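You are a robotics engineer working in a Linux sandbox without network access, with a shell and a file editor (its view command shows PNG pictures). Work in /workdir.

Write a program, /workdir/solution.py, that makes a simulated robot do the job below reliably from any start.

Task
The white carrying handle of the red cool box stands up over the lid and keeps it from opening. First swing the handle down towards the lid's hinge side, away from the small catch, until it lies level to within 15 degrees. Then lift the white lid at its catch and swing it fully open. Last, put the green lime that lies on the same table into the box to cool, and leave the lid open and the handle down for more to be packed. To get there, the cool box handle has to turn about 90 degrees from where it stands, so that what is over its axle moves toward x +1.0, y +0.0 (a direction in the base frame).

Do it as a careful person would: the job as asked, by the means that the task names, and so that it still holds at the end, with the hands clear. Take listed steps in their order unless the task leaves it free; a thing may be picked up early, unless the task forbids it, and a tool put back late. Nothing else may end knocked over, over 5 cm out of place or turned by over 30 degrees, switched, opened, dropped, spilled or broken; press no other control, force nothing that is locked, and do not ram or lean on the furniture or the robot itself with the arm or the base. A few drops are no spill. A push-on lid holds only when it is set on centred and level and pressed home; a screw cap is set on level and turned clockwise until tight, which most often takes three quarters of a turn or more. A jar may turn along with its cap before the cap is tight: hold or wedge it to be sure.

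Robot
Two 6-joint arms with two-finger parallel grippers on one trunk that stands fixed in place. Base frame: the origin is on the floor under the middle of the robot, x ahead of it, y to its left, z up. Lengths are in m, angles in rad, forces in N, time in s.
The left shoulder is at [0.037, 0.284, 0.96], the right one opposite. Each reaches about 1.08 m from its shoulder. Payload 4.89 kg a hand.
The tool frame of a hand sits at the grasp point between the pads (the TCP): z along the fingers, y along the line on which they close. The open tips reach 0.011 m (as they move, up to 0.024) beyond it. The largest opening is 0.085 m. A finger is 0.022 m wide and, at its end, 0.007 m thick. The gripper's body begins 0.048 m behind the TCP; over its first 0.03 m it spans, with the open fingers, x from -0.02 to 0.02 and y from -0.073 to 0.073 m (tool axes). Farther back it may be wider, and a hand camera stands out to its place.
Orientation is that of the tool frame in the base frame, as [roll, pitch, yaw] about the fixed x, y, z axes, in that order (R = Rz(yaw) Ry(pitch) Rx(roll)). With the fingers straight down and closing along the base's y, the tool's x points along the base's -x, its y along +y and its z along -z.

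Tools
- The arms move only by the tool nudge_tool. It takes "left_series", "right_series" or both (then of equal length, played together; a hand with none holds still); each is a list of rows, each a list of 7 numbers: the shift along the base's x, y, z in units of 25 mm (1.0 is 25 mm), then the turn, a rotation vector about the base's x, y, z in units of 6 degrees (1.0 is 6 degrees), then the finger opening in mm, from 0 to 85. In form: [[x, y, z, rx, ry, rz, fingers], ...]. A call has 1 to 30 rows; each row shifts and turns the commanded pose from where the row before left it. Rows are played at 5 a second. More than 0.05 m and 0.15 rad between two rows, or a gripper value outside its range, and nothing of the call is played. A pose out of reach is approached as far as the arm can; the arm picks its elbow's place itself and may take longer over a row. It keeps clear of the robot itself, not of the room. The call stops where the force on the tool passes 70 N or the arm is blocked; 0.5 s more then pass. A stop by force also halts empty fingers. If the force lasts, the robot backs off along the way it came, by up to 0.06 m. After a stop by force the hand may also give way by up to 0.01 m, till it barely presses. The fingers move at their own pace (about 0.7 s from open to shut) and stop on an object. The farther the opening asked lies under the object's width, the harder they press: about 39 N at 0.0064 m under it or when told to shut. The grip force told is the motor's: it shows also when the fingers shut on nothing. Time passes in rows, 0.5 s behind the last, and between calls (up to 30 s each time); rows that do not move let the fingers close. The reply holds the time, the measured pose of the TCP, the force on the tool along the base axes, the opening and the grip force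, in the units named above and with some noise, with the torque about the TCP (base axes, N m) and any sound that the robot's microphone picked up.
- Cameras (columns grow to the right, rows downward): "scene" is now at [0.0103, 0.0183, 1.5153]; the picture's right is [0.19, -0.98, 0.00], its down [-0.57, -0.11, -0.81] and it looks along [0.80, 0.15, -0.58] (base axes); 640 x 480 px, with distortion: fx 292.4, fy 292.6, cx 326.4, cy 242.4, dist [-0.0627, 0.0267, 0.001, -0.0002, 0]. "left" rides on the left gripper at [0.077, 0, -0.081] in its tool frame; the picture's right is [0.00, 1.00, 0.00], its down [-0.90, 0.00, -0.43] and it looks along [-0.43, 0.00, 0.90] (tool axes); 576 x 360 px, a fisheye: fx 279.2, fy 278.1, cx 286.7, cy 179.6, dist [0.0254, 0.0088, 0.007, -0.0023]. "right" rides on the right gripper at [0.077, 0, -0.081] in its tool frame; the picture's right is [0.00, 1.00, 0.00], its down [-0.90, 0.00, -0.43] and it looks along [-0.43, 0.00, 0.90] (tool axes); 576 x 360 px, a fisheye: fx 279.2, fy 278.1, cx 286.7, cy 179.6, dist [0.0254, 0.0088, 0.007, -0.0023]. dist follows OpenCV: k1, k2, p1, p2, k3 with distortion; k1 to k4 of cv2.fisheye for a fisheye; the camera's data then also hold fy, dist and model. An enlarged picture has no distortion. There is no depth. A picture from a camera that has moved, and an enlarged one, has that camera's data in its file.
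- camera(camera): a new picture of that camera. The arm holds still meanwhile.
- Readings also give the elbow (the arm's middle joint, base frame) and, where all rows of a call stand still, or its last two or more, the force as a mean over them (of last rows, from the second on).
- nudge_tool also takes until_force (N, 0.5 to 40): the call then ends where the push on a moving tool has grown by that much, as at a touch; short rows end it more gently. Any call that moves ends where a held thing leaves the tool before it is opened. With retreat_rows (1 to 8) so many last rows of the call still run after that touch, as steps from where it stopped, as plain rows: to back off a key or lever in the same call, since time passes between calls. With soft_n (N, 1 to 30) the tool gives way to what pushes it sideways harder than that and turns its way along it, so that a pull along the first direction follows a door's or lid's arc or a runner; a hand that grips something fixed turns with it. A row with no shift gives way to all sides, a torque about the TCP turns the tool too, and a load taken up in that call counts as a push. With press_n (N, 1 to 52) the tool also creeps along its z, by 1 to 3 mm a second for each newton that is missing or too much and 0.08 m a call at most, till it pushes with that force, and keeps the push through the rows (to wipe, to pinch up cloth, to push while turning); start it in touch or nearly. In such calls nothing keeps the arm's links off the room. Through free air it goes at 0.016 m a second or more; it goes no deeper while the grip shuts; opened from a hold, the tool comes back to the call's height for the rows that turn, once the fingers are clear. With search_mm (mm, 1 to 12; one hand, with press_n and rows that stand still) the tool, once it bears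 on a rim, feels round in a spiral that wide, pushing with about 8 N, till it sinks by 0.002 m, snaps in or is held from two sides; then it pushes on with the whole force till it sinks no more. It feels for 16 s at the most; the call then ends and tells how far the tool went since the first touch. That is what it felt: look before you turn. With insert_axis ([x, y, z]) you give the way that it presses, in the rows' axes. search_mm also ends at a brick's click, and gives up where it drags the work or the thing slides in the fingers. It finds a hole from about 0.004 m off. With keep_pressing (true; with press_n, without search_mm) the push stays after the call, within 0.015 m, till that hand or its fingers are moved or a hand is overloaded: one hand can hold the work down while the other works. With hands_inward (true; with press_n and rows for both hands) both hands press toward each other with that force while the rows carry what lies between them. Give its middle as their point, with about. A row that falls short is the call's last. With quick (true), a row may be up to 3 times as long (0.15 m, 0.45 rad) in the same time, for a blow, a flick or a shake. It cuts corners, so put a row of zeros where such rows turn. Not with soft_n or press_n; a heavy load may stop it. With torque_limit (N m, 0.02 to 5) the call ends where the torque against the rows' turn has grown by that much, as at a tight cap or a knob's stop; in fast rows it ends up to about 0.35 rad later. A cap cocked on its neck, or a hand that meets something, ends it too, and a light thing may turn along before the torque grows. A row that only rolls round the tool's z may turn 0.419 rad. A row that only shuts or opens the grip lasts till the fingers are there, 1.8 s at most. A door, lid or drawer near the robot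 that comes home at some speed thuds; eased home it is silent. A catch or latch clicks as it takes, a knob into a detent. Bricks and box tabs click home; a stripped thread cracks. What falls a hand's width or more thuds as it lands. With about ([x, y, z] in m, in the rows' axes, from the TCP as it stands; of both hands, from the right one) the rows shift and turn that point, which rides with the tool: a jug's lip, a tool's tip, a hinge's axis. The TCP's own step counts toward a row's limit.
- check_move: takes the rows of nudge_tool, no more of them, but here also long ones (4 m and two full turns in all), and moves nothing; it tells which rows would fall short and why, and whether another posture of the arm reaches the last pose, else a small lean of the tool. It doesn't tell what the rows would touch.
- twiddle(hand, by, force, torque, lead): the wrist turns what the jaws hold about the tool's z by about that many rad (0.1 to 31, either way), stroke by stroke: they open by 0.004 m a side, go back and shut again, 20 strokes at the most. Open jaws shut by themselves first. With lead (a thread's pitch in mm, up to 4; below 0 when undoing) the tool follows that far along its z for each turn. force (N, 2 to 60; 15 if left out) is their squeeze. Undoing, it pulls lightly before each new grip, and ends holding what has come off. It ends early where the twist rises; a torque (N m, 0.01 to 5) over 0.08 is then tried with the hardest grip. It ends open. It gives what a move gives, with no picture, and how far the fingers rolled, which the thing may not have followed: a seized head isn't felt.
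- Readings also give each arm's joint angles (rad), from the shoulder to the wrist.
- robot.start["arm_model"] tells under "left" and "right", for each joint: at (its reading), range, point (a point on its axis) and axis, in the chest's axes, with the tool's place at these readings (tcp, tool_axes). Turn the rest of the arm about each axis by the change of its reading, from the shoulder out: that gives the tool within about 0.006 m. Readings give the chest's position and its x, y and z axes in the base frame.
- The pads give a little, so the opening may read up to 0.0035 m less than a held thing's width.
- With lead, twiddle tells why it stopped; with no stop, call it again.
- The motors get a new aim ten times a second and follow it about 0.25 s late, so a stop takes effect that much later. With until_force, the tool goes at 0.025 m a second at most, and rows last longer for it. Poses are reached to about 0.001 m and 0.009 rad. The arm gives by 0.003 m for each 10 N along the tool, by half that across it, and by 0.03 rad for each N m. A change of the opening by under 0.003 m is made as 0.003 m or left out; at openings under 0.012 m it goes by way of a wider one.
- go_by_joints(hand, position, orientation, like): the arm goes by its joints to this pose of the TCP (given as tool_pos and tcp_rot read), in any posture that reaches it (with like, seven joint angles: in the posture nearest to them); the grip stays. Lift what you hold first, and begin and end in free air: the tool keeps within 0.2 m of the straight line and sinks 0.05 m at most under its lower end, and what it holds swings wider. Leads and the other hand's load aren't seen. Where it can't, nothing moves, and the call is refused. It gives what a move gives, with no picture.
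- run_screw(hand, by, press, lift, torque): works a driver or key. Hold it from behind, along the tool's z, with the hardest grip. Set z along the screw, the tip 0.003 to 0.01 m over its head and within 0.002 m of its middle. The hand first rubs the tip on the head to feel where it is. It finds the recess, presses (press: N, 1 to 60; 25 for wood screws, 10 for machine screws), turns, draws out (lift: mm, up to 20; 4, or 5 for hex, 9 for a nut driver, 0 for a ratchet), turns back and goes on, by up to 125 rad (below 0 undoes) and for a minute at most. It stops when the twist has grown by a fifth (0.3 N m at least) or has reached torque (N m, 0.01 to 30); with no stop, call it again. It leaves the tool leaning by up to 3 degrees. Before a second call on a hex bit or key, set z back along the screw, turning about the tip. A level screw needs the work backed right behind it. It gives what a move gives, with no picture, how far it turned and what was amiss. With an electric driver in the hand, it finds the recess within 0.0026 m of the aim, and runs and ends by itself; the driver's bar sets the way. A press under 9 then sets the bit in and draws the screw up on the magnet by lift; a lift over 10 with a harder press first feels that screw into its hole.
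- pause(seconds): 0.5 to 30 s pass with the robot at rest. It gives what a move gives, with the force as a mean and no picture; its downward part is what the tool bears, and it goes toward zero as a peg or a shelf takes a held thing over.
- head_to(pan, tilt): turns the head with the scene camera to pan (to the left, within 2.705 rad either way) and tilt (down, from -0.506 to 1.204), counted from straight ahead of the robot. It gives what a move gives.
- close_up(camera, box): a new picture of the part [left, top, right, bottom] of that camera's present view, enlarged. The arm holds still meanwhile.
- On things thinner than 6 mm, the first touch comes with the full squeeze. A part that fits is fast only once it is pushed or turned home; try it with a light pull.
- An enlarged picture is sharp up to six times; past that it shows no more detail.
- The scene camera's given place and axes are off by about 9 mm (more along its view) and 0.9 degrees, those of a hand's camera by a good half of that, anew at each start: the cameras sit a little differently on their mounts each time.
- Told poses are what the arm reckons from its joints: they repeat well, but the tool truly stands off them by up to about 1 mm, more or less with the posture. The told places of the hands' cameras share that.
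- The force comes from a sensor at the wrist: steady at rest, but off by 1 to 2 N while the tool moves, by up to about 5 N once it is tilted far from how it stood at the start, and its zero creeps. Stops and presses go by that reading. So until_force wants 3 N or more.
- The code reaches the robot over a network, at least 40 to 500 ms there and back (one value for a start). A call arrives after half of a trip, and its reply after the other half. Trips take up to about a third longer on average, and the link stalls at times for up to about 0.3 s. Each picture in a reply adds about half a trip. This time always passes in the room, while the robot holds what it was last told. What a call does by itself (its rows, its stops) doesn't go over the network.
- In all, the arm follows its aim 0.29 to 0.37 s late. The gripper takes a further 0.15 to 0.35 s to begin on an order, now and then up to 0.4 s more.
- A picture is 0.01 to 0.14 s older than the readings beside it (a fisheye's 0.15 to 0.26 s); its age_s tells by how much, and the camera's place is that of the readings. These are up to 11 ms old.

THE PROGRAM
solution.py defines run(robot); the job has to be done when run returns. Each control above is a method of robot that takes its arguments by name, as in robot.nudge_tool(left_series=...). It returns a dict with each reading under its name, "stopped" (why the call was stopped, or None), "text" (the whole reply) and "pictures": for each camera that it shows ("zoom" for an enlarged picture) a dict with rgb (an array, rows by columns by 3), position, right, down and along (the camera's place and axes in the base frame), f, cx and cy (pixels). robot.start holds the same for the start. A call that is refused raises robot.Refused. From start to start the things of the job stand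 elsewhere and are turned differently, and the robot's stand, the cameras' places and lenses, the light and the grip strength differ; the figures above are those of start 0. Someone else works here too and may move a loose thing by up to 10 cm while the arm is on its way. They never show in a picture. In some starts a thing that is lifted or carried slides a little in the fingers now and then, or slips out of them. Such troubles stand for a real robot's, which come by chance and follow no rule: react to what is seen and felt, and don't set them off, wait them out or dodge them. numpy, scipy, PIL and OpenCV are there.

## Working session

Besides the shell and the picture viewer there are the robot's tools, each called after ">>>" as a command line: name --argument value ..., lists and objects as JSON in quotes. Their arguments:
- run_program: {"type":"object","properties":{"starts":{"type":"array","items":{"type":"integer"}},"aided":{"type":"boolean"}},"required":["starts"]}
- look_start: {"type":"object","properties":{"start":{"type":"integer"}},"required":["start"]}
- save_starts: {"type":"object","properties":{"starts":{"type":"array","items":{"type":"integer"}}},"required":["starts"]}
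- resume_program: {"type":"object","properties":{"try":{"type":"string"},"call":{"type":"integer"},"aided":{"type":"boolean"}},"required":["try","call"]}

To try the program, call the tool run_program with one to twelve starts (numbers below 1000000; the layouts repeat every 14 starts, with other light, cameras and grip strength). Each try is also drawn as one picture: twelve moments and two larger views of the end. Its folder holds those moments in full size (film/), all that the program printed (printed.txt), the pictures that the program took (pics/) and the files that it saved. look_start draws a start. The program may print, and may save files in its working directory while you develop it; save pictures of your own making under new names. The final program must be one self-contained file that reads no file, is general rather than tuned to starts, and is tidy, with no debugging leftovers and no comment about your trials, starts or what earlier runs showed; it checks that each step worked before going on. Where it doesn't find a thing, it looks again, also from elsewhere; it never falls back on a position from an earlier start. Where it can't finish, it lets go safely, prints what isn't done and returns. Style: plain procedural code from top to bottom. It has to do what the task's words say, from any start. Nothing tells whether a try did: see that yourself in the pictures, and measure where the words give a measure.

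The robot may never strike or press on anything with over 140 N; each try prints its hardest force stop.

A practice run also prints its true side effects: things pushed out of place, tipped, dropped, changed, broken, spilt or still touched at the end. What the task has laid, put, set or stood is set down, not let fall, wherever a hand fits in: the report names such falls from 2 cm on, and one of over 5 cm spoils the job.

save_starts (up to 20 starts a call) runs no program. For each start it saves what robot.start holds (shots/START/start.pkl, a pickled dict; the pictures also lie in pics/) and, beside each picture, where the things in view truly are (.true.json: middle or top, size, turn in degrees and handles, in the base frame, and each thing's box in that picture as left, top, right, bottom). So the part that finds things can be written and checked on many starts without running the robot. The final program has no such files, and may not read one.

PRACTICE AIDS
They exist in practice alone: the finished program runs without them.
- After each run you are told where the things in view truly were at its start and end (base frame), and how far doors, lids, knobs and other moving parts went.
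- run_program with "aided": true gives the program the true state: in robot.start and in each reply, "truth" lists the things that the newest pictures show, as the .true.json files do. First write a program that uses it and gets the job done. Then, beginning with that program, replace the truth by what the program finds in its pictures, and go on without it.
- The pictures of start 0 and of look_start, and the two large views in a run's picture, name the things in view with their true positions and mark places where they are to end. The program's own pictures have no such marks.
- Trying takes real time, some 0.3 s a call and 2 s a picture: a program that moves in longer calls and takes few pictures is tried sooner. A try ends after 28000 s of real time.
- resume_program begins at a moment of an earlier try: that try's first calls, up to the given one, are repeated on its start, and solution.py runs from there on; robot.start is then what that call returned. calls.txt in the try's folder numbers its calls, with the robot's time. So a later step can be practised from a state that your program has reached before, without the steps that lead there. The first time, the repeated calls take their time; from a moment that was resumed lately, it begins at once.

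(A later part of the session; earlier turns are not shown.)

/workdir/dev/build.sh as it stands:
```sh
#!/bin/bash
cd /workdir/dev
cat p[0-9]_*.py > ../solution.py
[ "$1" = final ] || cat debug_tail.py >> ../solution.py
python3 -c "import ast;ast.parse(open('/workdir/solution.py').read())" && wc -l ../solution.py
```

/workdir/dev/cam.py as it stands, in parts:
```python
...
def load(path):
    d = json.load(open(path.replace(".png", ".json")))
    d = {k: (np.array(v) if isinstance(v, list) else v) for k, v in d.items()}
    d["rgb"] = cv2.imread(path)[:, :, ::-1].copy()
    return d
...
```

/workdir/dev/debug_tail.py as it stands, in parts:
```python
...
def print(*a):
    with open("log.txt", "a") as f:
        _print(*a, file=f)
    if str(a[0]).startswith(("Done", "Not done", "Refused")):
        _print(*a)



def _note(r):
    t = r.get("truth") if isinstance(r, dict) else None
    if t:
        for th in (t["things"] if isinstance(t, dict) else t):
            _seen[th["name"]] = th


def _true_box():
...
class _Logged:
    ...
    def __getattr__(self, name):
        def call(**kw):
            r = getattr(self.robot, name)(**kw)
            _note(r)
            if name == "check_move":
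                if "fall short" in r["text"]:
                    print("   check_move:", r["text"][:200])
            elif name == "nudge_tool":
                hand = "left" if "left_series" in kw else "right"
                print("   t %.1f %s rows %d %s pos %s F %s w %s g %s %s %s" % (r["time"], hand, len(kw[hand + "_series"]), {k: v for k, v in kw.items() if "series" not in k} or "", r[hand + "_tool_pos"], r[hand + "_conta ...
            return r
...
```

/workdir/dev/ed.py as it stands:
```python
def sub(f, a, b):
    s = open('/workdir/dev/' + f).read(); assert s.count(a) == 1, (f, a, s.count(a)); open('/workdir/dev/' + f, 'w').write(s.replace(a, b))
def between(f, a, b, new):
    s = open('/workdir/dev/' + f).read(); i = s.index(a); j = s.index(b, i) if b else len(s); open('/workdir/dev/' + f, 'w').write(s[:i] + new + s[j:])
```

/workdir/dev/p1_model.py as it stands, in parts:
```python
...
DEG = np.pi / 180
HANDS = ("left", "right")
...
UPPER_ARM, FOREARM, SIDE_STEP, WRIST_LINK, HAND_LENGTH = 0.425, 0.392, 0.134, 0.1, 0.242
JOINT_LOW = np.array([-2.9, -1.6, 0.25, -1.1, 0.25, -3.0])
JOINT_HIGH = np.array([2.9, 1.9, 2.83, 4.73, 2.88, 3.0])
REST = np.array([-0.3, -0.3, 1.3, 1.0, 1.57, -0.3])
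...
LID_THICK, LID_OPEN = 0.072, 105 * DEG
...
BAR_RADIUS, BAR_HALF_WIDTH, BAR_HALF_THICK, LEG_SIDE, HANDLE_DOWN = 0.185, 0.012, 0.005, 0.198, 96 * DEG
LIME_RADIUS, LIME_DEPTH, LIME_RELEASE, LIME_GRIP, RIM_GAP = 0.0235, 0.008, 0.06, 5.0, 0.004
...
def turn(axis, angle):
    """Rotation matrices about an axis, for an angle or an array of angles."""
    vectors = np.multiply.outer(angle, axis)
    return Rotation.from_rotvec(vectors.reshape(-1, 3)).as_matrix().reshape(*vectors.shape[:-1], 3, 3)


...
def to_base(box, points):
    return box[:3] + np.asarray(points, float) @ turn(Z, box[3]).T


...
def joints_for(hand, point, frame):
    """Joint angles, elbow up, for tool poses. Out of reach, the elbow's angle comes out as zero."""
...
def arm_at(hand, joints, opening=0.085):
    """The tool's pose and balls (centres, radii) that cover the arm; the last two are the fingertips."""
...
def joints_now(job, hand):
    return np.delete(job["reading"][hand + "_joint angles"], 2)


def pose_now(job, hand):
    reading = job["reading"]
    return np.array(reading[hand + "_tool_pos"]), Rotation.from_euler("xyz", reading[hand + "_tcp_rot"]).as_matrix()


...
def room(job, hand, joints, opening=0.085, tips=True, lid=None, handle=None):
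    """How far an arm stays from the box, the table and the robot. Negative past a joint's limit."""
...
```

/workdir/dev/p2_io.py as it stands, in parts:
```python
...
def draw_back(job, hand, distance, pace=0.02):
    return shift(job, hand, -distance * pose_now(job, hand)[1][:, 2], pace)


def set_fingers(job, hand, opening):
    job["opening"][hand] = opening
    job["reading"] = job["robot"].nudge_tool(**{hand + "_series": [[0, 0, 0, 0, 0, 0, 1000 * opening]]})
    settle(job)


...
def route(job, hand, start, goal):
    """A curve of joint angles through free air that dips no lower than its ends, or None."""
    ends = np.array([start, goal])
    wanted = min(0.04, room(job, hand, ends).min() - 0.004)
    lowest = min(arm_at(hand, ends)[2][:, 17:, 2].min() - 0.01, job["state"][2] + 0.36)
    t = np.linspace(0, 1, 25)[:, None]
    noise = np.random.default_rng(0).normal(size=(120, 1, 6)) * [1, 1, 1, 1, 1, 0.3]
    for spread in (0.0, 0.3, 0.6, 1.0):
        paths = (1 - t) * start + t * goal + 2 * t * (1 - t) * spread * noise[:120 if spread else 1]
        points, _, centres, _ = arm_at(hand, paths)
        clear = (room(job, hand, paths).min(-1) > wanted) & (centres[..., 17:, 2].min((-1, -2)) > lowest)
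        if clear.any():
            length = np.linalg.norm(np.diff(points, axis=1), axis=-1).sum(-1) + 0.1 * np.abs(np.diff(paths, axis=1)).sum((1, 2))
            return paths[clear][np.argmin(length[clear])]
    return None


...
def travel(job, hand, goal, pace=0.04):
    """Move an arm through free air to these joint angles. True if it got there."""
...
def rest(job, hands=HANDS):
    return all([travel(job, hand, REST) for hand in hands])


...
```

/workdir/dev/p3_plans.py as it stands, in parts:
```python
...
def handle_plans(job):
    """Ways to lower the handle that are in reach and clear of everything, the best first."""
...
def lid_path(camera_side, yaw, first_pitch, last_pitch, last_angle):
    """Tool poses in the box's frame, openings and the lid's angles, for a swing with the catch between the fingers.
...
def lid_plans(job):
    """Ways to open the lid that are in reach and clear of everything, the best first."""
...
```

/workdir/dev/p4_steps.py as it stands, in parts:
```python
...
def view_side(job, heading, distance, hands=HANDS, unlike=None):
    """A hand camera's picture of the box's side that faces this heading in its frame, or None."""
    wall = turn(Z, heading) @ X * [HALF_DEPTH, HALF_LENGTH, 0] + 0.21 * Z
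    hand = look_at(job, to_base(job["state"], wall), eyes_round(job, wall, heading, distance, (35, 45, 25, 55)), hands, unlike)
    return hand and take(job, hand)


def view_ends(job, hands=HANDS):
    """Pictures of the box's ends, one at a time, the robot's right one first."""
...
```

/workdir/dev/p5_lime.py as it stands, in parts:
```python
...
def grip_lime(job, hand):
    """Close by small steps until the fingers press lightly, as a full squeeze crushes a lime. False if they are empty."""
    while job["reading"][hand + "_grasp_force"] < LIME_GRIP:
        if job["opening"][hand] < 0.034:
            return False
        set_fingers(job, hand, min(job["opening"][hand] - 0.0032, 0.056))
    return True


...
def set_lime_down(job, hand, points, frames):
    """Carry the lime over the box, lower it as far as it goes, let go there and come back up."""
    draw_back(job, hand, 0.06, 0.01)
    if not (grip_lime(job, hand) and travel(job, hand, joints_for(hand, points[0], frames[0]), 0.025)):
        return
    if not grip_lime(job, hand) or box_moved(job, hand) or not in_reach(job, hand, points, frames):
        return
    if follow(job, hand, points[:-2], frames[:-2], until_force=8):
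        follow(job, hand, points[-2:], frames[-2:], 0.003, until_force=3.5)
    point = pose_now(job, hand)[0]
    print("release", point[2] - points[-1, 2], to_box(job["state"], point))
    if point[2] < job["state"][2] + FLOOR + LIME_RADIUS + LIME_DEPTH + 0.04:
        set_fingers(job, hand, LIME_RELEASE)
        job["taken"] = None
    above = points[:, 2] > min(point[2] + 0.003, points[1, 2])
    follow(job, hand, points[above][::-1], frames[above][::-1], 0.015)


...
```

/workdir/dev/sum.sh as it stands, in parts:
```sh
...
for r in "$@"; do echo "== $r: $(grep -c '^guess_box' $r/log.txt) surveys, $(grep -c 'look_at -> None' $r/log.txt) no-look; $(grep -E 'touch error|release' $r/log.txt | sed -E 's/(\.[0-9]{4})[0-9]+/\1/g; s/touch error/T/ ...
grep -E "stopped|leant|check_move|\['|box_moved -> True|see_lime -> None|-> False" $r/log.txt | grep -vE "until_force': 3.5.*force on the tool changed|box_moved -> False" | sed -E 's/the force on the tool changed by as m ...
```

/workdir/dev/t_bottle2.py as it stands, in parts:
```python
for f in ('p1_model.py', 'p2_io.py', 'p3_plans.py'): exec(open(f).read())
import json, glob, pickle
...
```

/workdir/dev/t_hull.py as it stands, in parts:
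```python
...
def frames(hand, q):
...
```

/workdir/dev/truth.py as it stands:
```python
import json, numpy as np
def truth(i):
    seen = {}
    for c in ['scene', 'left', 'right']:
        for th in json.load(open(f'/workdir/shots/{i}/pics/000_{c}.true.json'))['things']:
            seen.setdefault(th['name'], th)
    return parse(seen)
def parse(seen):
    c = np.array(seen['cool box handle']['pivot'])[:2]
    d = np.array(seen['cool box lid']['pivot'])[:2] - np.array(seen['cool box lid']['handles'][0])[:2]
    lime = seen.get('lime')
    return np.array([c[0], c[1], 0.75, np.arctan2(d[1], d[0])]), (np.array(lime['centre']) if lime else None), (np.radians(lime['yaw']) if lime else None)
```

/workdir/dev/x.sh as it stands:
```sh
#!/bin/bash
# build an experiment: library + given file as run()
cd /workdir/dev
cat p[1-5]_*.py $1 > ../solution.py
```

```bash
cd /workdir; sed -n 1,22p runs/019_start109/log.txt | cut -c1-250; sed -n 18,32p runs/019_start109/calls.txt; ls runs/019_start109/film; grep -n "blocked" -r runs/*/log.txt runs/*/printed.txt | cut -c1-200; sed -n 14,20p runs/019_start100/log.txt | cut -c1-200
```

```text
guess_box -> True    (0.4s)
fit_box -> 0.9552572706935123    (0.2s)
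   t 5.0 left rows 7  pos [0.3906, 0.3815, 1.3363] F [0.1, -0.2, -0.3] w 0.0851 g 0.0  
   t 7.8 right rows 9  pos [0.3905, -0.3814, 1.3358] F [0.4, 0.3, 0.6] w 0.0851 g 0.0  
   t 10.5 left rows 8  pos [0.2952, 0.2645, 1.1613] F [0.7, 0.4, 0.9] w 0.0851 g 0.1  
look_at -> left    (0.0s)
fit_box -> 0.9853479853479854    (0.1s)
catch_shows -> True  ((91.896484), (8.11068))  (0.0s)
   t 18.8 left rows 24  pos [0.2494, 0.2705, 1.1176] F [2.2, 0.4, 2.8] w 0.0851 g 0.2  
look_at -> left    (0.0s)
fit_box -> 0.9863013698630136    (0.2s)
   t 24.6 left rows 30  pos [0.2154, 0.2022, 1.2038] F [1.8, 0.0, 1.2] w 0.0851 g 0.1 stopped in row 16 (left hand): the arm was blocked (arm near the robot's body); the comman ['stops so far: 1']
   t 31.7 left rows 30  pos [0.2616, -0.0325, 1.1571] F [0.1, 0.5, 0.6] w 0.0851 g 0.0  ['stops so far: 1']
   t 34.7 left rows 11  pos [0.3686, -0.1139, 1.0809] F [0.7, -0.3, 1.1] w 0.0851 g 0.0  ['stops so far: 1']
look_at -> left    (0.2s)
fit_box -> 0.8848920863309353    (0.1s)
   t 42.5 left rows 26  pos [0.3903, 0.3828, 1.3358] F [0.4, 0.1, 0.4] w 0.0851 g 0.1  ['stops so far: 1']
handle plan left [(0.05, -1, 0, 24, np.float64(0.020152683649841303))]
   t 48.8 left rows 24  pos [0.5126, 0.1779, 1.2512] F [-0.1, 0.5, -0.1] w 0.0851 g 0.2  ['stops so far: 1']
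fit_box -> 0.9389067524115756    (0.1s)
box_moved -> False  ((0.9389067524115756), ([ 0.0003, -0.0002, -0.0003]), ([0.0008, 0.0009, 0.001 ])) {} (0.2s)
   t 62.2 left rows 30 {'until_force': 8} pos [0.6436, 0.1114, 1.132] F [0.8, 0.5, 0.2] w 0.0851 g 0.0  ['stops so far: 1']
18 19.9 s pause
19 20.1 s camera
20 20.4 s camera
21 20.9 s check_move
22 24.6 s nudge_tool
23 24.9 s check_move
24 31.7 s nudge_tool
25 34.7 s nudge_tool
26 35.9 s pause
27 36.1 s camera
28 36.5 s check_move
29 42.5 s nudge_tool
30 43.1 s check_move
31 48.8 s nudge_tool
32 48.9 s check_move
00_0s.png
01_19s.png
02_43s.png
03_74s.png
04_93s.png
05_106s.png
06_121s.png
07_145s.png
08_181s.png
09_208s.png
10_250s.png
11_298s.png
runs/019_start109/log.txt:12:   t 24.6 left rows 30  pos [0.2154, 0.2022, 1.2038] F [1.8, 0.0, 1.2] w 0.0851 g 0.1 stopped in row 16 (left hand): the arm was blocked (arm near the robot's body); the c
fit_box -> 0.875    (0.1s)
   t 32.1 left rows 28  pos [0.3906, 0.3809, 1.3355] F [-0.1, -0.1, -0.2] w 0.0852 g 0.1  
handle plan left [(0.05, 1, 12, 8, np.float64(0.016102833737012226))]
   t 38.0 left rows 24  pos [0.6439, 0.2423, 1.2499] F [0.1, 0.2, 0.0] w 0.0852 g 0.1  
fit_box -> 0.9755244755244755    (0.1s)
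box_moved -> False  ((0.9755244755244755), ([-0.0001, -0.0005,  0.0002]), ([0.0009, 0.0011, 0.0012])) {} (0.1s)
   t 50.6 left rows 30 {'until_force': 8} pos [0.7723, 0.3004, 1.1449] F [0.5, -0.2, 0.7] w 0.0852 g 0.0  
```

```bash
cd /workdir/dev; cat > e9.py <<'EOF'


def run(robot):
    print(robot.start["text"])
    job = {"robot": robot, "reading": robot.start, "state": np.r_[0.503, 0.157, 0.75, -0.397, np.zeros(18)], "handle": 0.0, "lid": 0.0}
    j = joints_now(job, "left")
    _, _, c, r = arm_at("left", j)
    print(room(job, "left", j), c[[0, 6, 8, 9, 24, 32, 38, 46, 47]].round(3))
EOF
./x.sh e9.py
```

```text
(no output)
```

>>> resume_program --try "019_start109" --call 22

```text
start 109: the program ran to its end; ended at 25 s after 0 calls; force stops 0; side effects: none; picture: runs/020_start109/film.png
truly, at the start (base frame, m): cool box handle middle [0.504, 0.159, 1.124], turned to 0.0 degrees (shut -96.0, open 96.0); cool box lid middle [0.502, 0.157, 1.075], turned to -0.0 degrees (shut 0.0, open 105.0); lime middle [0.608, -0.182, 0.773], turned -79.0 degrees; cool box middle [0.503, 0.157, 0.894], turned -113.0 degrees
truly, at the end (base frame, m): cool box handle middle [0.504, 0.159, 1.124], turned to 0.0 degrees (shut -96.0, open 96.0); cool box lid middle [0.502, 0.157, 1.075], turned to -0.0 degrees (shut 0.0, open 105.0); lime middle [0.608, -0.182, 0.773], turned -79.0 degrees; cool box middle [0.503, 0.157, 0.894], turned -113.0 degrees
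truly, parts that move: cool box handle turns from -96 (shut) to 96 (open) degrees: 0 at the start, 0 to 0 on the way, 0 at the end; cool box lid turns from 0 (shut) to 105 (open) degrees: -0 at the start, -0 to -0 on the way, -0 at the end
time: 24.6
left_tool_pos: [0.2156, 0.2017, 1.2037]
left_tcp_rot: [2.616, 0.535, 1.855]
left_contact_force: [1.8, 0.0, 1.2]
left_moment: [0.05, 0.24, -0.09]
left_gripper_width: 0.0851
left_grasp_force: 0.1
left_joint angles: [-0.515, -1.368, 0.0, 2.1, 1.211, 0.995, -1.51]
left_elbow: [-0.299, 0.2091, 1.045]
right_tool_pos: [0.3902, -0.382, 1.3353]
right_tcp_rot: [3.141, 0.0, 3.14]
right_contact_force: [0.8, -0.5, 0.2]
right_moment: [0.05, 0.1, 0.0]
right_gripper_width: 0.0851
right_grasp_force: 0.1
right_joint angles: [-0.298, -0.3, 0.0, 1.3, 1.002, 1.571, -0.297]
right_elbow: [-0.0579, -0.376, 1.3659]
left joints allow a turn about the tool's z of: [1.571, -4.538]
chest position: [0.0004, -0.0007, 0.9601]
chest axes: [[1.0, 0.0, -0.0003], [0.0, 1.0, 0.0005], [0.0003, -0.0005, 1.0]]
head pan, tilt: [0.454, 0.827]
stops so far: 1
stopped in row 16 (left hand): the arm was blocked (arm near the robot's body); the commanded pose is now the measured one
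0.04570826967682794 [[ 0.128  0.3    0.96 ]
 [-0.234  0.095  1.046]
 [-0.278  0.171  1.046]
 [-0.299  0.209  1.046]
 [-0.065  0.341  1.344]
 [-0.008  0.227  1.337]
 [ 0.069  0.271  1.383]
 [ 0.152  0.232  1.281]
 [ 0.133  0.306  1.23 ]]
```

```bash
cd /workdir/dev; cat > t_dry.py <<'EOF'
import sys
for f in ('p1_model.py', 'p2_io.py', 'p3_plans.py', 'p4_steps.py', 'p5_lime.py'): exec(open(f).read())
from truth import truth
np.set_printoptions(precision=2, suppress=True, linewidth=200)
JOINT_LOW[1] = float(sys.argv[1])
log = []
def put(job, hand, j):
    job["reading"][hand + "_joint angles"] = np.insert(j, 2, 0)
    p, f = arm_at(hand, j)[:2]
    job["reading"][hand + "_tool_pos"], job["reading"][hand + "_tcp_rot"] = p, Rotation.from_matrix(f).as_euler("xyz")
def follow(job, hand, points, frames, *a, **k):
    J = joints_for(hand, np.array(points), np.array(frames)); log.append(J); put(job, hand, J[-1]); return True
in_reach = lambda *a: True
settle = lambda job: None
def take(job, hand): return dict(camera=hand, right=pose_now(job, hand)[1][:, 1])
def note(name):
    J = np.concatenate(log) if log else np.zeros((1, 6)); log.clear(); return '%s %.2f' % (name, J[:, 1].min())
for i in range(14):
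    box, lime, ly = truth(i); out = []
    job = {"state": np.r_[box, np.zeros(18)], "lid": 0, "handle": 0, "reading": {}, "opening": dict.fromkeys(HANDS, 0.085)}
    for h in HANDS: put(job, h, REST)
    for stage in range(3):
        a = view_side(job, np.pi, 0.32); b = view_side(job, np.pi, 0.32, [a["camera"]], a["right"]); c = next(view_ends(job, [a["camera"]]), None)
        rest(job); out.append(note(a["camera"][0] + ('F' if b else '-') + ('E' if c else '-')))
        if stage == 0:
            P = handle_plans(job); h, p, f, info = P[0]; travel(job, h, joints_for(h, p[0], f[0])); follow(job, h, p, f); ok = rest(job); job["handle"] = HANDLE_DOWN
            out.append(note('| H%d %s %s' % (len(P), h[0], ok)))
        if stage == 1:
            P = lid_plans(job); h, way, gap = P[0]; p, f = lid_path(*way)[:2]; p, f = to_base(box, p), turn(Z, box[3]) @ f
            ok = travel(job, h, joints_for(h, p[0] - 0.05 * f[0, :, 2], f[0])); follow(job, h, np.r_[p, p[-1:] - 0.045 * f[-1, :, 2]], np.r_[f, f[-1:]]); job["lid"] = LID_OPEN; ok &= rest(job)
            out.append(note('| L%d %s %s %s' % (len(P), h[0], (np.array(way) / [1, DEG, DEG, DEG, DEG]).round().astype(int), ok)))
    print(i, *out)
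EOF
python3 t_dry.py -1.6 > /tmp/a.txt & python3 t_dry.py -1.1 > /tmp/b.txt; wait; cat /tmp/a.txt; echo; cat /tmp/b.txt
```

```text
0 lFE -0.97 | H7 l True -0.30 lFE -0.97 | L70 l [ -1   0   8  60 106] True -0.67 lFE -0.97
1 lFE -0.78 | H20 l True -0.30 lFE -0.78 | L82 l [ -1 -15   8  70 106] True -0.42 lFE -0.78
2 lFE -0.31 | H6 l True -0.30 lFE -0.31 | L107 l [ -1 -15   2  60 106] True -0.30 lFE -0.31
3 lFE -0.79 | H7 l True -0.30 lFE -0.79 | L34 r [  1  45   2  70 106] True -0.33 lFE -0.79
4 rFE -0.30 | H144 l True -0.30 rFE -0.30 | L45 r [ -1 -15   2  30 100] True -0.30 rFE -0.30
5 lFE -0.67 | H4 l True -0.30 lFE -0.67 | L60 l [ -1   0   8  60 106] True -0.67 lFE -0.67
6 lFE -0.68 | H9 l True -0.30 lFE -0.68 | L111 l [ -1 -15   2  60 106] True -0.36 lFE -0.68
7 lFE -0.66 | H11 l True -0.30 lFE -0.58 | L106 l [ -1 -15   2  60 106] True -0.35 lFE -0.51
8 lFE -0.68 | H9 l True -0.30 lFE -0.68 | L91 l [ -1 -15   2  60 106] True -0.36 lFE -0.68
9 lFE -1.30 | H5 l True -0.30 lFE -1.30 | L66 l [ -1   0   8  60 106] True -0.68 lFE -1.30
10 lFE -0.85 | H17 l True -0.30 lFE -0.85 | L66 l [ -1 -15   8  70 106] True -0.44 lFE -0.85
11 lFE -1.41 | H24 l True -0.30 lFE -1.41 | L5 r [  1  45   8  70 106] True -0.30 lFE -1.41
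12 lFE -0.61 | H23 l True -0.30 lFE -0.61 | L38 l [ -1 -15   8  70 106] True -0.40 lFE -0.61
13 lFE -0.89 | H41 r True -0.30 lFE -0.89 | L34 l [ -1   0   8  60 106] True -0.65 lFE -0.89

0 lFE -0.97 | H7 l True -0.30 lFE -0.97 | L70 l [ -1   0   8  60 106] True -0.67 lFE -0.97
1 lFE -0.78 | H20 l True -0.30 lFE -0.78 | L82 l [ -1 -15   8  70 106] True -0.42 lFE -0.78
2 lFE -0.31 | H6 l True -0.30 lFE -0.31 | L107 l [ -1 -15   2  60 106] True -0.30 lFE -0.31
3 lFE -0.79 | H7 l True -0.30 lFE -0.79 | L34 r [  1  45   2  70 106] True -0.33 lFE -0.79
4 rFE -0.30 | H144 l True -0.30 rFE -0.30 | L45 r [ -1 -15   2  30 100] True -0.30 rFE -0.30
5 lFE -0.67 | H4 l True -0.30 lFE -0.67 | L60 l [ -1   0   8  60 106] True -0.67 lFE -0.67
6 lFE -0.68 | H9 l True -0.30 lFE -0.68 | L111 l [ -1 -15   2  60 106] True -0.36 lFE -0.68
7 lFE -0.66 | H11 l True -0.30 lFE -0.58 | L106 l [ -1 -15   2  60 106] True -0.35 lFE -0.51
8 lFE -0.68 | H9 l True -0.30 lFE -0.68 | L91 l [ -1 -15   2  60 106] True -0.36 lFE -0.68
9 lFE -0.92 | H5 l True -0.30 lFE -0.92 | L66 l [ -1   0   8  60 106] True -0.68 lFE -0.92
10 lFE -0.85 | H17 l True -0.30 lFE -0.85 | L66 l [ -1 -15   8  70 106] True -0.44 lFE -0.85
11 lFE -0.97 | H24 l True -0.30 lFE -0.97 | L5 r [  1  45   8  70 106] True -0.30 lFE -0.97
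12 lFE -0.61 | H23 l True -0.30 lFE -0.61 | L38 l [ -1 -15   8  70 106] True -0.40 lFE -0.61
13 lFE -0.89 | H41 r True -0.30 lFE -0.89 | L34 l [ -1   0   8  60 106] True -0.65 lFE -0.89
```

```bash
cd /workdir/dev; python3 - <<'EOF'
import glob, re, numpy as np, os
from truth import truth
for r in sorted(glob.glob('../runs/01[5789]_start*')):
    f = r + '/log.txt' if os.path.exists(r + '/log.txt') else r + '/printed.txt'
    i = int(r.split('start')[1]); lime = truth(i % 14)[1]; s = open(f).read()
    P = [np.array(eval(m)) for m in re.findall(r'see_lime -> \(array\((\[[^\]]*\])', s)]
    g = re.findall(r' w (0\.04\d+) g ([\d.]+)', s.split('depths')[-1])
    if P: print(i, [int(1000 * np.linalg.norm((p - lime)[:2])) for p in P[:-1]], ' '.join('%.1f/%s' % (1000 * float(a), b) for a, b in g[1:]))
EOF
```

```text
0 [2, 3, 2, 3, 4] 45.6/8.8 45.6/8.8 45.6/8.5 45.6/8.3 45.6/8.8 45.6/8.9
11 [2, 2, 2, 3] 45.9/6.5 45.9/6.3 45.9/6.3 45.9/6.2 45.9/6.0 45.9/6.4
4 [4, 2, 2, 2, 4] 47.3/1.1 46.1/7.7 45.5/6.6 45.5/7.5 45.5/6.9 45.5/6.9
9 [2, 4, 3, 4] 47.2/1.4 46.4/5.9 46.4/6.5 46.0/6.0 46.0/5.7 46.0/5.5 46.0/5.7
1 [1, 3, 3, 3, 3] 45.5/9.0 45.5/8.8 45.5/8.6 45.5/8.8 45.5/9.0 45.5/8.6
10 [3, 2, 3, 4] 47.3/0.6 46.1/6.5 46.1/6.2 46.1/6.0 46.1/6.6 46.1/5.8 45.5/6.3
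12 [2, 1, 1, 1] 45.6/6.6 45.6/7.0 45.6/6.7 45.6/6.3 45.6/7.1 45.6/6.3
13 [4, 6, 7, 10] 45.5/7.1 45.5/7.0 45.5/7.2 45.5/6.7 45.5/6.2
18 [5, 3, 3, 6] 46.0/7.7 46.0/7.7 46.0/7.6 46.0/7.4 46.0/6.6 46.0/6.9
2 [2, 2, 3, 5] 45.6/8.7 45.6/8.5 45.6/9.0 45.6/8.8 45.2/7.8 45.2/7.5
3 [2, 1, 1, 4] 45.9/8.1 45.6/6.3 45.2/5.2 44.9/5.4 44.9/5.9 44.9/5.7
5 [1, 0, 0, 1] 45.5/9.4 45.5/9.0 45.5/8.4 45.2/9.2 45.2/9.4
6 [4, 2, 3, 3] 
7 [6, 1, 1, 2] 45.6/7.5 45.6/7.6 45.6/7.9 45.6/6.7 45.6/7.6 45.6/7.8 45.6/7.4
8 [1, 1, 2, 4] 45.5/5.4 45.5/5.7 45.5/5.4 45.5/4.7 44.7/13.5 44.7/13.8 44.7/13.0
9 [2, 0, 1, 3] 47.2/1.1 46.0/6.0 46.0/6.1 46.0/6.5 46.0/6.7 46.0/6.2 46.0/6.0
14 [6, 1, 1, 1, 2] 46.0/7.4 46.0/7.3 45.6/7.3 45.6/7.2 45.6/7.4 45.6/7.1
15 [6, 3, 5, 7] 45.9/7.1 45.9/6.8 45.9/7.1 45.9/6.8 45.9/6.5 45.9/6.9
16 [2, 1, 2, 4] 45.5/5.0 45.5/5.0 45.5/5.6 45.5/4.7 44.9/11.7 44.9/11.3 44.9/11.2
17 [3, 2, 1, 2] 47.2/1.6 46.0/7.9 46.0/7.1 46.0/7.9 46.0/7.4 46.0/7.6 46.0/7.2
19 [2, 1, 1, 2] 47.3/1.4 46.1/9.3 46.1/8.3 46.1/8.2 46.1/8.7 46.1/8.1 46.1/8.4
20 [3, 1, 1, 5] 
21 [3, 1, 2, 4] 45.9/6.9 45.9/6.4 45.6/6.2 45.6/6.1 45.6/5.7 45.6/6.0
22 [1, 1, 2, 4] 46.8/0.5 46.0/5.2 46.0/4.8 45.2/9.6 45.2/9.7 45.2/9.8 45.2/9.5 45.2/10.0
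23 [1, 2, 2, 3] 47.4/0.9 46.1/7.6 46.1/7.3 46.1/7.6 46.1/6.8 45.4/7.3 45.4/6.6
25 [1, 3, 3, 3, 4] 47.3/0.9 46.1/7.9 46.1/8.1 45.6/7.2 45.6/6.7 45.6/6.6 45.6/7.0
26 [3, 1, 3, 6] 46.0/5.6 46.0/5.1 46.0/4.7 46.0/5.3 46.0/4.5 46.0/4.9
100 [1, 2, 2, 4] 45.6/7.7 45.6/7.2 45.6/7.3 45.6/7.2 45.6/7.1 45.2/6.7
101 [3, 1, 3, 7] 45.9/8.2 45.9/8.2 45.6/7.7 45.6/8.3 45.6/7.5 45.6/8.0
102 [5, 3, 4, 6] 46.8/0.7 46.0/6.5 46.0/7.1 46.0/6.8 46.0/7.3 46.0/7.7
103 [3, 1, 1, 2] 45.6/6.1 45.6/6.3 45.6/5.9 45.6/6.1 45.6/6.2 45.1/5.6
104 [3, 2, 2, 3] 
105 [5, 5, 5, 6] 45.6/7.2 45.6/6.9 45.6/7.0 45.6/6.3 45.6/7.0 45.1/5.8
106 [0, 1, 2, 4] 45.5/5.0 45.1/10.0 44.9/10.5 44.4/9.5 44.4/9.8 44.4/9.7 44.4/9.2
107 [1, 1, 1, 2] 45.6/9.9 45.6/9.1 45.2/9.8 45.2/9.7 45.2/9.6
108 [3, 1, 1, 2, 3] 47.3/1.6 46.1/7.9 46.1/7.8 46.1/8.3 46.1/7.3 46.1/7.6 45.6/6.9
109 [4, 3, 4, 6] 45.9/5.2 45.6/4.1 44.8/10.4 44.5/9.8 44.5/10.2 44.5/10.0 44.5/10.3
110 [2, 1, 1, 2] 45.1/10.8 45.1/9.8 45.1/10.1 45.1/9.8 45.1/10.0
32 [5, 2, 3, 6] 47.1/1.7 46.5/5.9 46.5/5.5 46.5/6.0 46.5/5.4 46.5/5.5
```

```bash
cd /workdir; for r in 017_start6 018_start20 019_start104; do sed -n '/depths/,$p' runs/$r/log.txt | grep -E "rows 1 |until|depths" | sed -E 's/the force on the tool changed by as much as was asked.*the /FORCE /' | cut -c1-150; done; python3 -c "
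import json
print([t for t in json.load(open('shots/6/pics/000_scene.true.json'))['things'] if t['name']=='lime'])"; ls runs/019_start104/pics/*left.png | tail -5
```

```text
depths {'left': np.float64(-0.005516501865984961), 'right': np.float64(0.01866289915214403)}
   t 152.5 left rows 5 {'until_force': 8} pos [0.5485, -0.2198, 0.8334] F [-0.8, 0.0, -0.5] w 0.0853 g 0.0  
   t 157.3 left rows 3 {'until_force': 8} pos [0.5638, -0.1995, 0.7801] F [-1.1, 0.3, 0.5] w 0.0853 g 0.0  
   t 160.2 left rows 1  pos [0.5637, -0.1995, 0.7803] F [-1.3, 0.4, 0.3] w 0.0565 g 0.1  
   t 163.1 left rows 1  pos [0.5637, -0.1995, 0.7803] F [-0.9, -0.5, 0.6] w 0.0535 g 0.0  
   t 166.2 left rows 1  pos [0.5636, -0.1997, 0.7806] F [-1.5, 0.2, 2.9] w 0.052 g 6.2  
   t 194.6 left rows 26 {'until_force': 8} pos [0.6134, 0.1613, 0.8424] F [-0.7, 1.9, -0.5] w 0.052 g 5.8  
   t 198.3 left rows 15 {'until_force': 3.5} pos [0.606, 0.161, 0.8089] F [-1.1, 1.9, -0.8] w 0.052 g 6.5 stopped in row 15 (left hand): FORCE  
   t 199.7 left rows 1  pos [0.606, 0.161, 0.8091] F [-0.8, 2.0, -0.2] w 0.0605 g 0.0  
   t 208.7 left rows 1  pos [0.613, 0.1524, 1.1256] F [-0.4, 2.3, -0.9] w 0.0605 g 0.1  
   t 214.6 left rows 1  pos [0.3905, 0.3818, 1.3357] F [-0.6, 0.8, 0.8] w 0.0853 g 0.0  
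depths {'left': np.float64(-0.0053591150661734845), 'right': np.float64(0.018122948234590597)}
   t 227.9 left rows 4 {'until_force': 8} pos [0.5509, -0.2204, 0.8346] F [-0.8, 1.0, 0.0] w 0.0853 g 0.0  
   t 233.3 left rows 4 {'until_force': 8} pos [0.5659, -0.1994, 0.7801] F [0.3, 0.4, -0.8] w 0.0853 g 0.1  
   t 236.8 left rows 1  pos [0.5659, -0.1995, 0.7799] F [0.0, 0.5, -0.4] w 0.0564 g 0.0  
   t 240.0 left rows 1  pos [0.5659, -0.1995, 0.7799] F [-0.1, 0.6, -0.4] w 0.0532 g 0.1  
   t 243.1 left rows 1  pos [0.5658, -0.1996, 0.7803] F [-0.4, 0.4, 0.0] w 0.0519 g 5.2  
   t 260.1 left rows 1  pos [0.6138, 0.1459, 1.1252] F [0.2, -0.4, -1.3] w 0.0512 g 10.2  
   t 275.7 left rows 29 {'until_force': 8} pos [0.6152, 0.1497, 0.8428] F [-0.9, -0.6, -0.5] w 0.0512 g 10.4  
   t 279.4 left rows 14 {'until_force': 3.5} pos [0.612, 0.1507, 0.8097] F [-0.9, 0.2, 0.3] w 0.0512 g 9.4 stopped in row 14 (left hand): FORCE  
   t 280.9 left rows 1  pos [0.6119, 0.1507, 0.8098] F [-0.5, -0.3, -0.1] w 0.0601 g 0.0  
   t 290.6 left rows 1  pos [0.6136, 0.1457, 1.1248] F [-0.6, -0.1, -0.8] w 0.0601 g 0.0  
   t 299.1 left rows 1  pos [0.3907, 0.3815, 1.3368] F [0.2, -0.2, -0.1] w 0.0853 g 0.0  
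depths {'left': np.float64(-0.005375816292151562), 'right': np.float64(0.018576377819473855)}
   t 215.2 left rows 4 {'until_force': 8} pos [0.5519, -0.222, 0.8342] F [-0.9, -0.7, -2.2] w 0.0853 g 0.0  
   t 219.9 left rows 3 {'until_force': 8} pos [0.5656, -0.2005, 0.7806] F [-0.8, -0.4, -1.9] w 0.0853 g 0.0  
   t 223.0 left rows 1  pos [0.5655, -0.2006, 0.7806] F [-1.5, -0.5, -0.9] w 0.0564 g 0.1  
   t 225.9 left rows 1  pos [0.5655, -0.2006, 0.7806] F [-0.9, -0.7, -1.0] w 0.0533 g 0.5  
   t 228.7 left rows 1  pos [0.5654, -0.2008, 0.7809] F [-1.3, -0.2, 1.1] w 0.0515 g 4.6  
   t 233.1 left rows 1  pos [0.5521, -0.2237, 0.834] F [-0.8, -0.1, -2.5] w 0.0505 g 14.0  
   t 259.0 left rows 29 {'until_force': 8} pos [0.6152, 0.1491, 0.8424] F [-0.2, -1.1, -0.9] w 0.0505 g 13.9  
   t 262.3 left rows 14 {'until_force': 3.5} pos [0.611, 0.1477, 0.8111] F [-0.4, -0.1, 0.9] w 0.0505 g 14.4 stopped in row 14 (left hand): FORCE  
   t 263.7 left rows 1  pos [0.6111, 0.1476, 0.8111] F [-0.5, -0.2, 0.6] w 0.0601 g 0.1  
   t 272.7 left rows 1  pos [0.6141, 0.1421, 1.1248] F [-0.2, -0.7, -1.2] w 0.0601 g 0.1  
   t 280.2 left rows 1  pos [0.3906, 0.3811, 1.3356] F [-0.2, -0.7, -0.1] w 0.0853 g 0.2  
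[{'name': 'lime', 'centre': [0.569, -0.195, 0.773], 'size': [0.059, 0.048, 0.046], 'yaw': 131.0, 'tilt': 0, 'foot_top_z': [0.75, 0.796], 'box': [429, 336, 452, 357]}]
runs/019_start104/pics/121_left.png
runs/019_start104/pics/129_left.png
runs/019_start104/pics/133_left.png
runs/019_start104/pics/136_left.png
runs/019_start104/pics/161_left.png
```

```bash
cd /workdir/dev; python3 - <<'EOF'
from ed import *
sub('p1_model.py', 'JOINT_LOW = np.array([-2.9, -1.6,', 'JOINT_LOW = np.array([-2.9, -1.1,')
sub('p2_io.py', '''    wanted = min(0.04, room(job, hand, ends).min() - 0.004)
''', '''    at_ends = room(job, hand, ends)
    wanted = np.full(25, np.clip(at_ends.min() - 0.004, 0.002, 0.04))
    wanted[:5] = min(wanted[0], at_ends[0] - 0.004)
''')
sub('p2_io.py', '(room(job, hand, paths).min(-1) > wanted)', '(room(job, hand, paths) > wanted).all(-1)')
sub('p5_lime.py', '0.0032, 0.056))', '0.0032, 0.0592))')
sub('p5_lime.py', 'set_fingers(job, hand, LIME_RELEASE)', 'set_fingers(job, hand, max(LIME_RELEASE, job["reading"][hand + "_gripper_width"] + 0.012))')
sub('p5_lime.py', '''    draw_back(job, hand, 0.06, 0.01)
''', '''    draw_back(job, hand, 0.06, 0.01)
    point, frame = pose_now(job, hand)
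    if grip_lime(job, hand):
        travel(job, hand, joints_for(hand, np.r_[point[:2], points[0, 2]], frame), 0.025)
''')
sub('debug_tail.py', 'and not l.startswith(("time",', 'and not l.startswith(("stops so far", "time",')
EOF
cat > faults.py <<'EOF'


# ======== fault injection, practice only
def _inject(fault):
    g = globals()
    count = {"see": 0, "survey": 0, "follow": 0, "travel": 0}
    see, surv, fol, trav = g["see_lime"], g["survey"], g["follow"], g["travel"]
    print("FAULT", fault)

    def see2(job, *a, **k):
        out = see(job, *a, **k)
        count["see"] += 1
        if out and fault[0] == "lime" and count["see"] <= fault[1]:
            out = (out[0] + fault[2], out[1])
        return out

    def survey2(job):
        ok = surv(job)
        count["survey"] += 1
        if fault[0] == "box" and count["survey"] == fault[1]:
            job["state"] = job["state"] + np.r_[fault[2], np.zeros(18)]
        return ok

    def follow2(job, hand, points, frames, *a, **k):
        if job["taken"] and fault[0] == "slip":
            count["follow"] += 1
            if count["follow"] == fault[1]:
                p0, f0 = pose_now(job, hand)
                n = int(len(points) * fault[2])
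                fol(job, hand, points[:n] if n else [p0 + fault[2] * (points[0] - p0)], frames[:n] if n else [f0], *a, **k)
                print("SLIP at", pose_now(job, hand)[0])
                keep = job["opening"][hand]
                set_fingers(job, hand, 0.06)
                set_fingers(job, hand, keep)
                return False
        return fol(job, hand, points, frames, *a, **k)
    g["see_lime"], g["survey"], g["follow"] = see2, survey2, follow2


_run2 = run


def run(robot):
    _note(robot.start)
    box = _true_box()
    layout = int(np.argmin([np.hypot(box[0] - x, box[1] - y) for x, y in ((0.576, 0.192), (0.556, 0.207), (0.665, 0.171), (0.531, 0.143), (0.606, 0.228), (0.619, 0.232), (0.623, 0.193), (0.55, 0.008), (0.641, 0.234), (0.586, 0.215), (0.578, 0.268), (0.503, 0.157), (0.598, 0.291), (0.488, 0.036))]))
    _inject(FAULTS[layout])
    _run2(robot)


FAULTS = {0: ("lime", 1, np.array([-0.07, 0.07, 0])), 1: ("lime", 2, np.array([-0.1, 0, 0])), 2: ("lime", 3, np.array([0.0, 0.07, 0])),
          3: ("box", 1, [0.04, -0.05, 0, 0.0]), 4: ("box", 2, [-0.03, -0.02, 0, 0.1]), 5: ("box", 3, [0.02, 0.06, 0, 0.0]),
          6: ("slip", 1, 0.6), 7: ("slip", 2, 0.5), 8: ("slip", 3, 0.3), 9: ("slip", 4, 0.6), 10: ("box", 2, [-0.012, 0.0, 0, 0.0]), 12: ("slip", 2, 0.95)}
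EOF
./build.sh; cat faults.py >> ../solution.py
```

```text
1073 ../solution.py
```

>>> run_program --starts '[28,29,30,31,46,33,34,35,36,37,38,40]' --aided true

```text
start 28: the program ran to its end; ended at 282 s after 148 calls; force stops 0; side effects: none; picture: runs/021_start28/film.png
truly, at the start (base frame, m): cool box handle middle [0.576, 0.195, 1.124], turned to 0.0 degrees (shut -96.0, open 96.0); cool box lid middle [0.575, 0.192, 1.075], turned to -0.0 degrees (shut 0.0, open 105.0); lime middle [0.654, -0.297, 0.773], turned -150.0 degrees; cool box middle [0.576, 0.192, 0.894], turned -91.0 degrees
truly, at the end (base frame, m): cool box handle middle [0.712, 0.192, 0.974], turned to -96.0 degrees (shut -96.0, open 96.0); cool box lid middle [0.774, 0.189, 1.157], turned to 105.0 degrees (shut 0.0, open 105.0); lime middle [0.526, 0.207, 0.799], turned -47.0 degrees; cool box middle [0.576, 0.192, 0.894], turned -91.0 degrees
truly, parts that move: cool box handle turns from -96 (shut) to 96 (open) degrees: 0 at the start, -96 to 0 on the way, -96 at the end; cool box lid turns from 0 (shut) to 105 (open) degrees: -0 at the start, -0 to 105 on the way, 105 at the end
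Done.

start 29: the program ran to its end; ended at 293 s after 161 calls; force stops 0; side effects: none; picture: runs/021_start29/film.png
truly, at the start (base frame, m): cool box handle middle [0.556, 0.21, 1.124], turned to 0.0 degrees (shut -96.0, open 96.0); cool box lid middle [0.555, 0.207, 1.075], turned to -0.0 degrees (shut 0.0, open 105.0); lime middle [0.761, -0.291, 0.773], turned -129.0 degrees; cool box middle [0.556, 0.207, 0.894], turned -79.0 degrees
truly, at the end (base frame, m): cool box handle middle [0.689, 0.235, 0.974], turned to -96.0 degrees (shut -96.0, open 96.0); cool box lid middle [0.751, 0.245, 1.157], turned to 105.0 degrees (shut 0.0, open 105.0); lime middle [0.5, 0.202, 0.8], turned 19.0 degrees; cool box middle [0.556, 0.207, 0.894], turned -79.0 degrees
truly, parts that move: cool box handle turns from -96 (shut) to 96 (open) degrees: 0 at the start, -96 to 0 on the way, -96 at the end; cool box lid turns from 0 (shut) to 105 (open) degrees: -0 at the start, -0 to 105 on the way, 105 at the end
Done.

start 30: the program ran to its end; ended at 284 s after 156 calls; force stops 0; side effects: none; picture: runs/021_start30/film.png
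truly, at the start (base frame, m): cool box handle middle [0.664, 0.173, 1.124], turned to 0.0 degrees (shut -96.0, open 96.0); cool box lid middle [0.664, 0.171, 1.075], turned to -0.0 degrees (shut 0.0, open 105.0); lime middle [0.564, -0.3, 0.773], turned 84.0 degrees; cool box middle [0.665, 0.171, 0.894], turned -71.0 degrees
truly, at the end (base frame, m): cool box handle middle [0.793, 0.219, 0.974], turned to -96.0 degrees (shut -96.0, open 96.0); cool box lid middle [0.853, 0.237, 1.157], turned to 105.0 degrees (shut 0.0, open 105.0); lime middle [0.654, 0.137, 0.799], turned 128.0 degrees; cool box middle [0.666, 0.171, 0.894], turned -70.0 degrees
truly, parts that move: cool box handle turns from -96 (shut) to 96 (open) degrees: 0 at the start, -96 to 0 on the way, -96 at the end; cool box lid turns from 0 (shut) to 105 (open) degrees: -0 at the start, -0 to 105 on the way, 105 at the end
Done.

start 31: the program ran to its end; ended at 369 s after 195 calls; force stops 0; side effects: none; picture: runs/021_start31/film.png
truly, at the start (base frame, m): cool box handle middle [0.532, 0.145, 1.124], turned to 0.0 degrees (shut -96.0, open 96.0); cool box lid middle [0.53, 0.143, 1.075], turned to -0.0 degrees (shut 0.0, open 105.0); lime middle [0.637, -0.129, 0.773], turned 64.0 degrees; cool box middle [0.531, 0.143, 0.894], turned -105.0 degrees
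truly, at the end (base frame, m): cool box handle middle [0.664, 0.11, 0.974], turned to -96.0 degrees (shut -96.0, open 96.0); cool box lid middle [0.724, 0.092, 1.157], turned to 105.0 degrees (shut 0.0, open 105.0); lime middle [0.498, 0.152, 0.799], turned 177.0 degrees; cool box middle [0.532, 0.143, 0.894], turned -105.0 degrees
truly, parts that move: cool box handle turns from -96 (shut) to 96 (open) degrees: 0 at the start, -96 to 0 on the way, -96 at the end; cool box lid turns from 0 (shut) to 105 (open) degrees: -0 at the start, -0 to 105 on the way, 105 at the end
Done.

start 46: the program ran to its end; ended at 320 s after 176 calls; force stops 0; side effects: none; picture: runs/021_start46/film.png
truly, at the start (base frame, m): cool box handle middle [0.603, 0.228, 1.124], turned to 0.0 degrees (shut -96.0, open 96.0); cool box lid middle [0.606, 0.227, 1.075], turned to -0.0 degrees (shut 0.0, open 105.0); lime middle [0.753, -0.18, 0.773], turned 166.0 degrees; cool box middle [0.606, 0.228, 0.894], turned -4.0 degrees
truly, at the end (base frame, m): cool box handle middle [0.613, 0.365, 0.974], turned to -96.0 degrees (shut -96.0, open 96.0); cool box lid middle [0.621, 0.428, 1.157], turned to 105.0 degrees (shut 0.0, open 105.0); cool box middle [0.606, 0.23, 0.894], turned -4.0 degrees
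truly, parts that move: cool box handle turns from -96 (shut) to 96 (open) degrees: 0 at the start, -96 to 0 on the way, -96 at the end; cool box lid turns from 0 (shut) to 105 (open) degrees: -0 at the start, -0 to 105 on the way, 105 at the end
Done.

start 33: the program ran to its end; ended at 434 s after 258 calls; force stops 0; side effects: none; picture: runs/021_start33/film.png
truly, at the start (base frame, m): cool box handle middle [0.619, 0.235, 1.124], turned to 0.0 degrees (shut -96.0, open 96.0); cool box lid middle [0.618, 0.232, 1.075], turned to -0.0 degrees (shut 0.0, open 105.0); lime middle [0.566, -0.144, 0.773], turned 38.0 degrees; cool box middle [0.619, 0.232, 0.894], turned -89.0 degrees
truly, at the end (base frame, m): cool box handle middle [0.763, 0.247, 0.974], turned to -96.0 degrees (shut -96.0, open 96.0); cool box lid middle [0.826, 0.244, 1.157], turned to 105.0 degrees (shut 0.0, open 105.0); lime middle [0.611, 0.181, 0.799], turned 127.0 degrees; cool box middle [0.627, 0.245, 0.894], turned -90.0 degrees
truly, parts that move: cool box handle turns from -96 (shut) to 96 (open) degrees: 0 at the start, -96 to 0 on the way, -96 at the end; cool box lid turns from 0 (shut) to 105 (open) degrees: -0 at the start, -0 to 105 on the way, 105 at the end
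Done.

start 34: the program ran to its end; ended at 357 s after 207 calls; force stops 0; side effects: none; picture: runs/021_start34/film.png
truly, at the start (base frame, m): cool box handle middle [0.622, 0.196, 1.124], turned to 0.0 degrees (shut -96.0, open 96.0); cool box lid middle [0.622, 0.193, 1.075], turned to -0.0 degrees (shut 0.0, open 105.0); lime middle [0.569, -0.195, 0.773], turned 131.0 degrees; cool box middle [0.623, 0.193, 0.894], turned -75.0 degrees
truly, at the end (base frame, m): cool box handle middle [0.755, 0.232, 0.974], turned to -96.0 degrees (shut -96.0, open 96.0); cool box lid middle [0.816, 0.246, 1.157], turned to 105.0 degrees (shut 0.0, open 105.0); lime middle [0.614, 0.148, 0.799], turned 107.0 degrees; cool box middle [0.625, 0.193, 0.894], turned -75.0 degrees
truly, parts that move: cool box handle turns from -96 (shut) to 96 (open) degrees: 0 at the start, -96 to 0 on the way, -96 at the end; cool box lid turns from 0 (shut) to 105 (open) degrees: -0 at the start, -0 to 105 on the way, 105 at the end
Done.

start 35: the program ran to its end; ended at 407 s after 214 calls; force stops 0; side effects: none; picture: runs/021_start35/film.png
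truly, at the start (base frame, m): cool box handle middle [0.55, 0.011, 1.124], turned to 0.0 degrees (shut -96.0, open 96.0); cool box lid middle [0.549, 0.008, 1.075], turned to -0.0 degrees (shut 0.0, open 105.0); lime middle [0.548, -0.289, 0.773], turned -177.0 degrees; cool box middle [0.55, 0.008, 0.894], turned -91.0 degrees
truly, at the end (base frame, m): cool box handle middle [0.686, 0.009, 0.974], turned to -96.0 degrees (shut -96.0, open 96.0); cool box lid middle [0.749, 0.006, 1.157], turned to 105.0 degrees (shut 0.0, open 105.0); lime middle [0.521, 0.017, 0.797], turned -141.0 degrees; cool box middle [0.551, 0.008, 0.894], turned -91.0 degrees
truly, parts that move: cool box handle turns from -96 (shut) to 96 (open) degrees: 0 at the start, -96 to 0 on the way, -96 at the end; cool box lid turns from 0 (shut) to 105 (open) degrees: -0 at the start, -0 to 105 on the way, 105 at the end
Done.

start 36: the program ran to its end; ended at 313 s after 155 calls; force stops 0; side effects: lime was dropped, not set down; lime was let fall 25 cm into its place; picture: runs/021_start36/film.png
truly, at the start (base frame, m): cool box handle middle [0.64, 0.236, 1.124], turned to 0.0 degrees (shut -96.0, open 96.0); cool box lid middle [0.64, 0.234, 1.075], turned to -0.0 degrees (shut 0.0, open 105.0); lime middle [0.555, -0.325, 0.773], turned 59.0 degrees; cool box middle [0.641, 0.234, 0.894], turned -71.0 degrees
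truly, at the end (base frame, m): cool box handle middle [0.768, 0.281, 0.974], turned to -96.0 degrees (shut -96.0, open 96.0); cool box lid middle [0.828, 0.299, 1.157], turned to 105.0 degrees (shut 0.0, open 105.0); lime middle [0.596, 0.25, 0.799], turned 165.0 degrees; cool box middle [0.641, 0.234, 0.894], turned -71.0 degrees
truly, parts that move: cool box handle turns from -96 (shut) to 96 (open) degrees: 0 at the start, -96 to 0 on the way, -96 at the end; cool box lid turns from 0 (shut) to 105 (open) degrees: -0 at the start, -0 to 105 on the way, 105 at the end
Done.

start 37: the program ran to its end; ended at 297 s after 156 calls; force stops 0; side effects: none; picture: runs/021_start37/film.png
truly, at the start (base frame, m): cool box handle middle [0.586, 0.218, 1.124], turned to 0.0 degrees (shut -96.0, open 96.0); cool box lid middle [0.585, 0.215, 1.075], turned to -0.0 degrees (shut 0.0, open 105.0); lime middle [0.476, -0.198, 0.773], turned 68.0 degrees; cool box middle [0.586, 0.215, 0.894], turned -92.0 degrees
truly, at the end (base frame, m): cool box handle middle [0.722, 0.213, 0.974], turned to -96.0 degrees (shut -96.0, open 96.0); cool box lid middle [0.784, 0.209, 1.157], turned to 105.0 degrees (shut 0.0, open 105.0); lime middle [0.553, 0.166, 0.799], turned -75.0 degrees; cool box middle [0.586, 0.215, 0.894], turned -92.0 degrees
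truly, parts that move: cool box handle turns from -96 (shut) to 96 (open) degrees: 0 at the start, -96 to 0 on the way, -96 at the end; cool box lid turns from 0 (shut) to 105 (open) degrees: -0 at the start, -0 to 105 on the way, 105 at the end
Done.

start 38: the program ran to its end; ended at 334 s after 170 calls; force stops 0; side effects: none; picture: runs/021_start38/film.png
truly, at the start (base frame, m): cool box handle middle [0.577, 0.27, 1.124], turned to 0.0 degrees (shut -96.0, open 96.0); cool box lid middle [0.577, 0.268, 1.075], turned to -0.0 degrees (shut 0.0, open 105.0); lime middle [0.478, -0.17, 0.773], turned 136.0 degrees; cool box middle [0.578, 0.268, 0.894], turned -74.0 degrees
truly, at the end (base frame, m): cool box handle middle [0.708, 0.309, 0.974], turned to -96.0 degrees (shut -96.0, open 96.0); cool box lid middle [0.769, 0.324, 1.157], turned to 105.0 degrees (shut 0.0, open 105.0); lime middle [0.556, 0.231, 0.799], turned 130.0 degrees; cool box middle [0.578, 0.268, 0.894], turned -74.0 degrees
truly, parts that move: cool box handle turns from -96 (shut) to 96 (open) degrees: 0 at the start, -96 to 0 on the way, -96 at the end; cool box lid turns from 0 (shut) to 105 (open) degrees: -0 at the start, -0 to 105 on the way, 105 at the end
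Done.

start 40: the program ran to its end; ended at 453 s after 208 calls; force stops 0; side effects: none; picture: runs/021_start40/film.png
truly, at the start (base frame, m): cool box handle middle [0.597, 0.293, 1.124], turned to 0.0 degrees (shut -96.0, open 96.0); cool box lid middle [0.597, 0.291, 1.075], turned to -0.0 degrees (shut 0.0, open 105.0); lime middle [0.73, -0.165, 0.773], turned -60.0 degrees; cool box middle [0.598, 0.291, 0.894], turned -65.0 degrees
truly, at the end (base frame, m): cool box handle middle [0.72, 0.351, 0.974], turned to -96.0 degrees (shut -96.0, open 96.0); cool box lid middle [0.778, 0.375, 1.157], turned to 105.0 degrees (shut 0.0, open 105.0); lime middle [0.6, 0.24, 0.797], turned 111.0 degrees; cool box middle [0.598, 0.291, 0.894], turned -65.0 degrees
truly, parts that move: cool box handle turns from -96 (shut) to 96 (open) degrees: 0 at the start, -96 to 0 on the way, -96 at the end; cool box lid turns from 0 (shut) to 105 (open) degrees: -0 at the start, -0 to 105 on the way, 105 at the end
Done.
```

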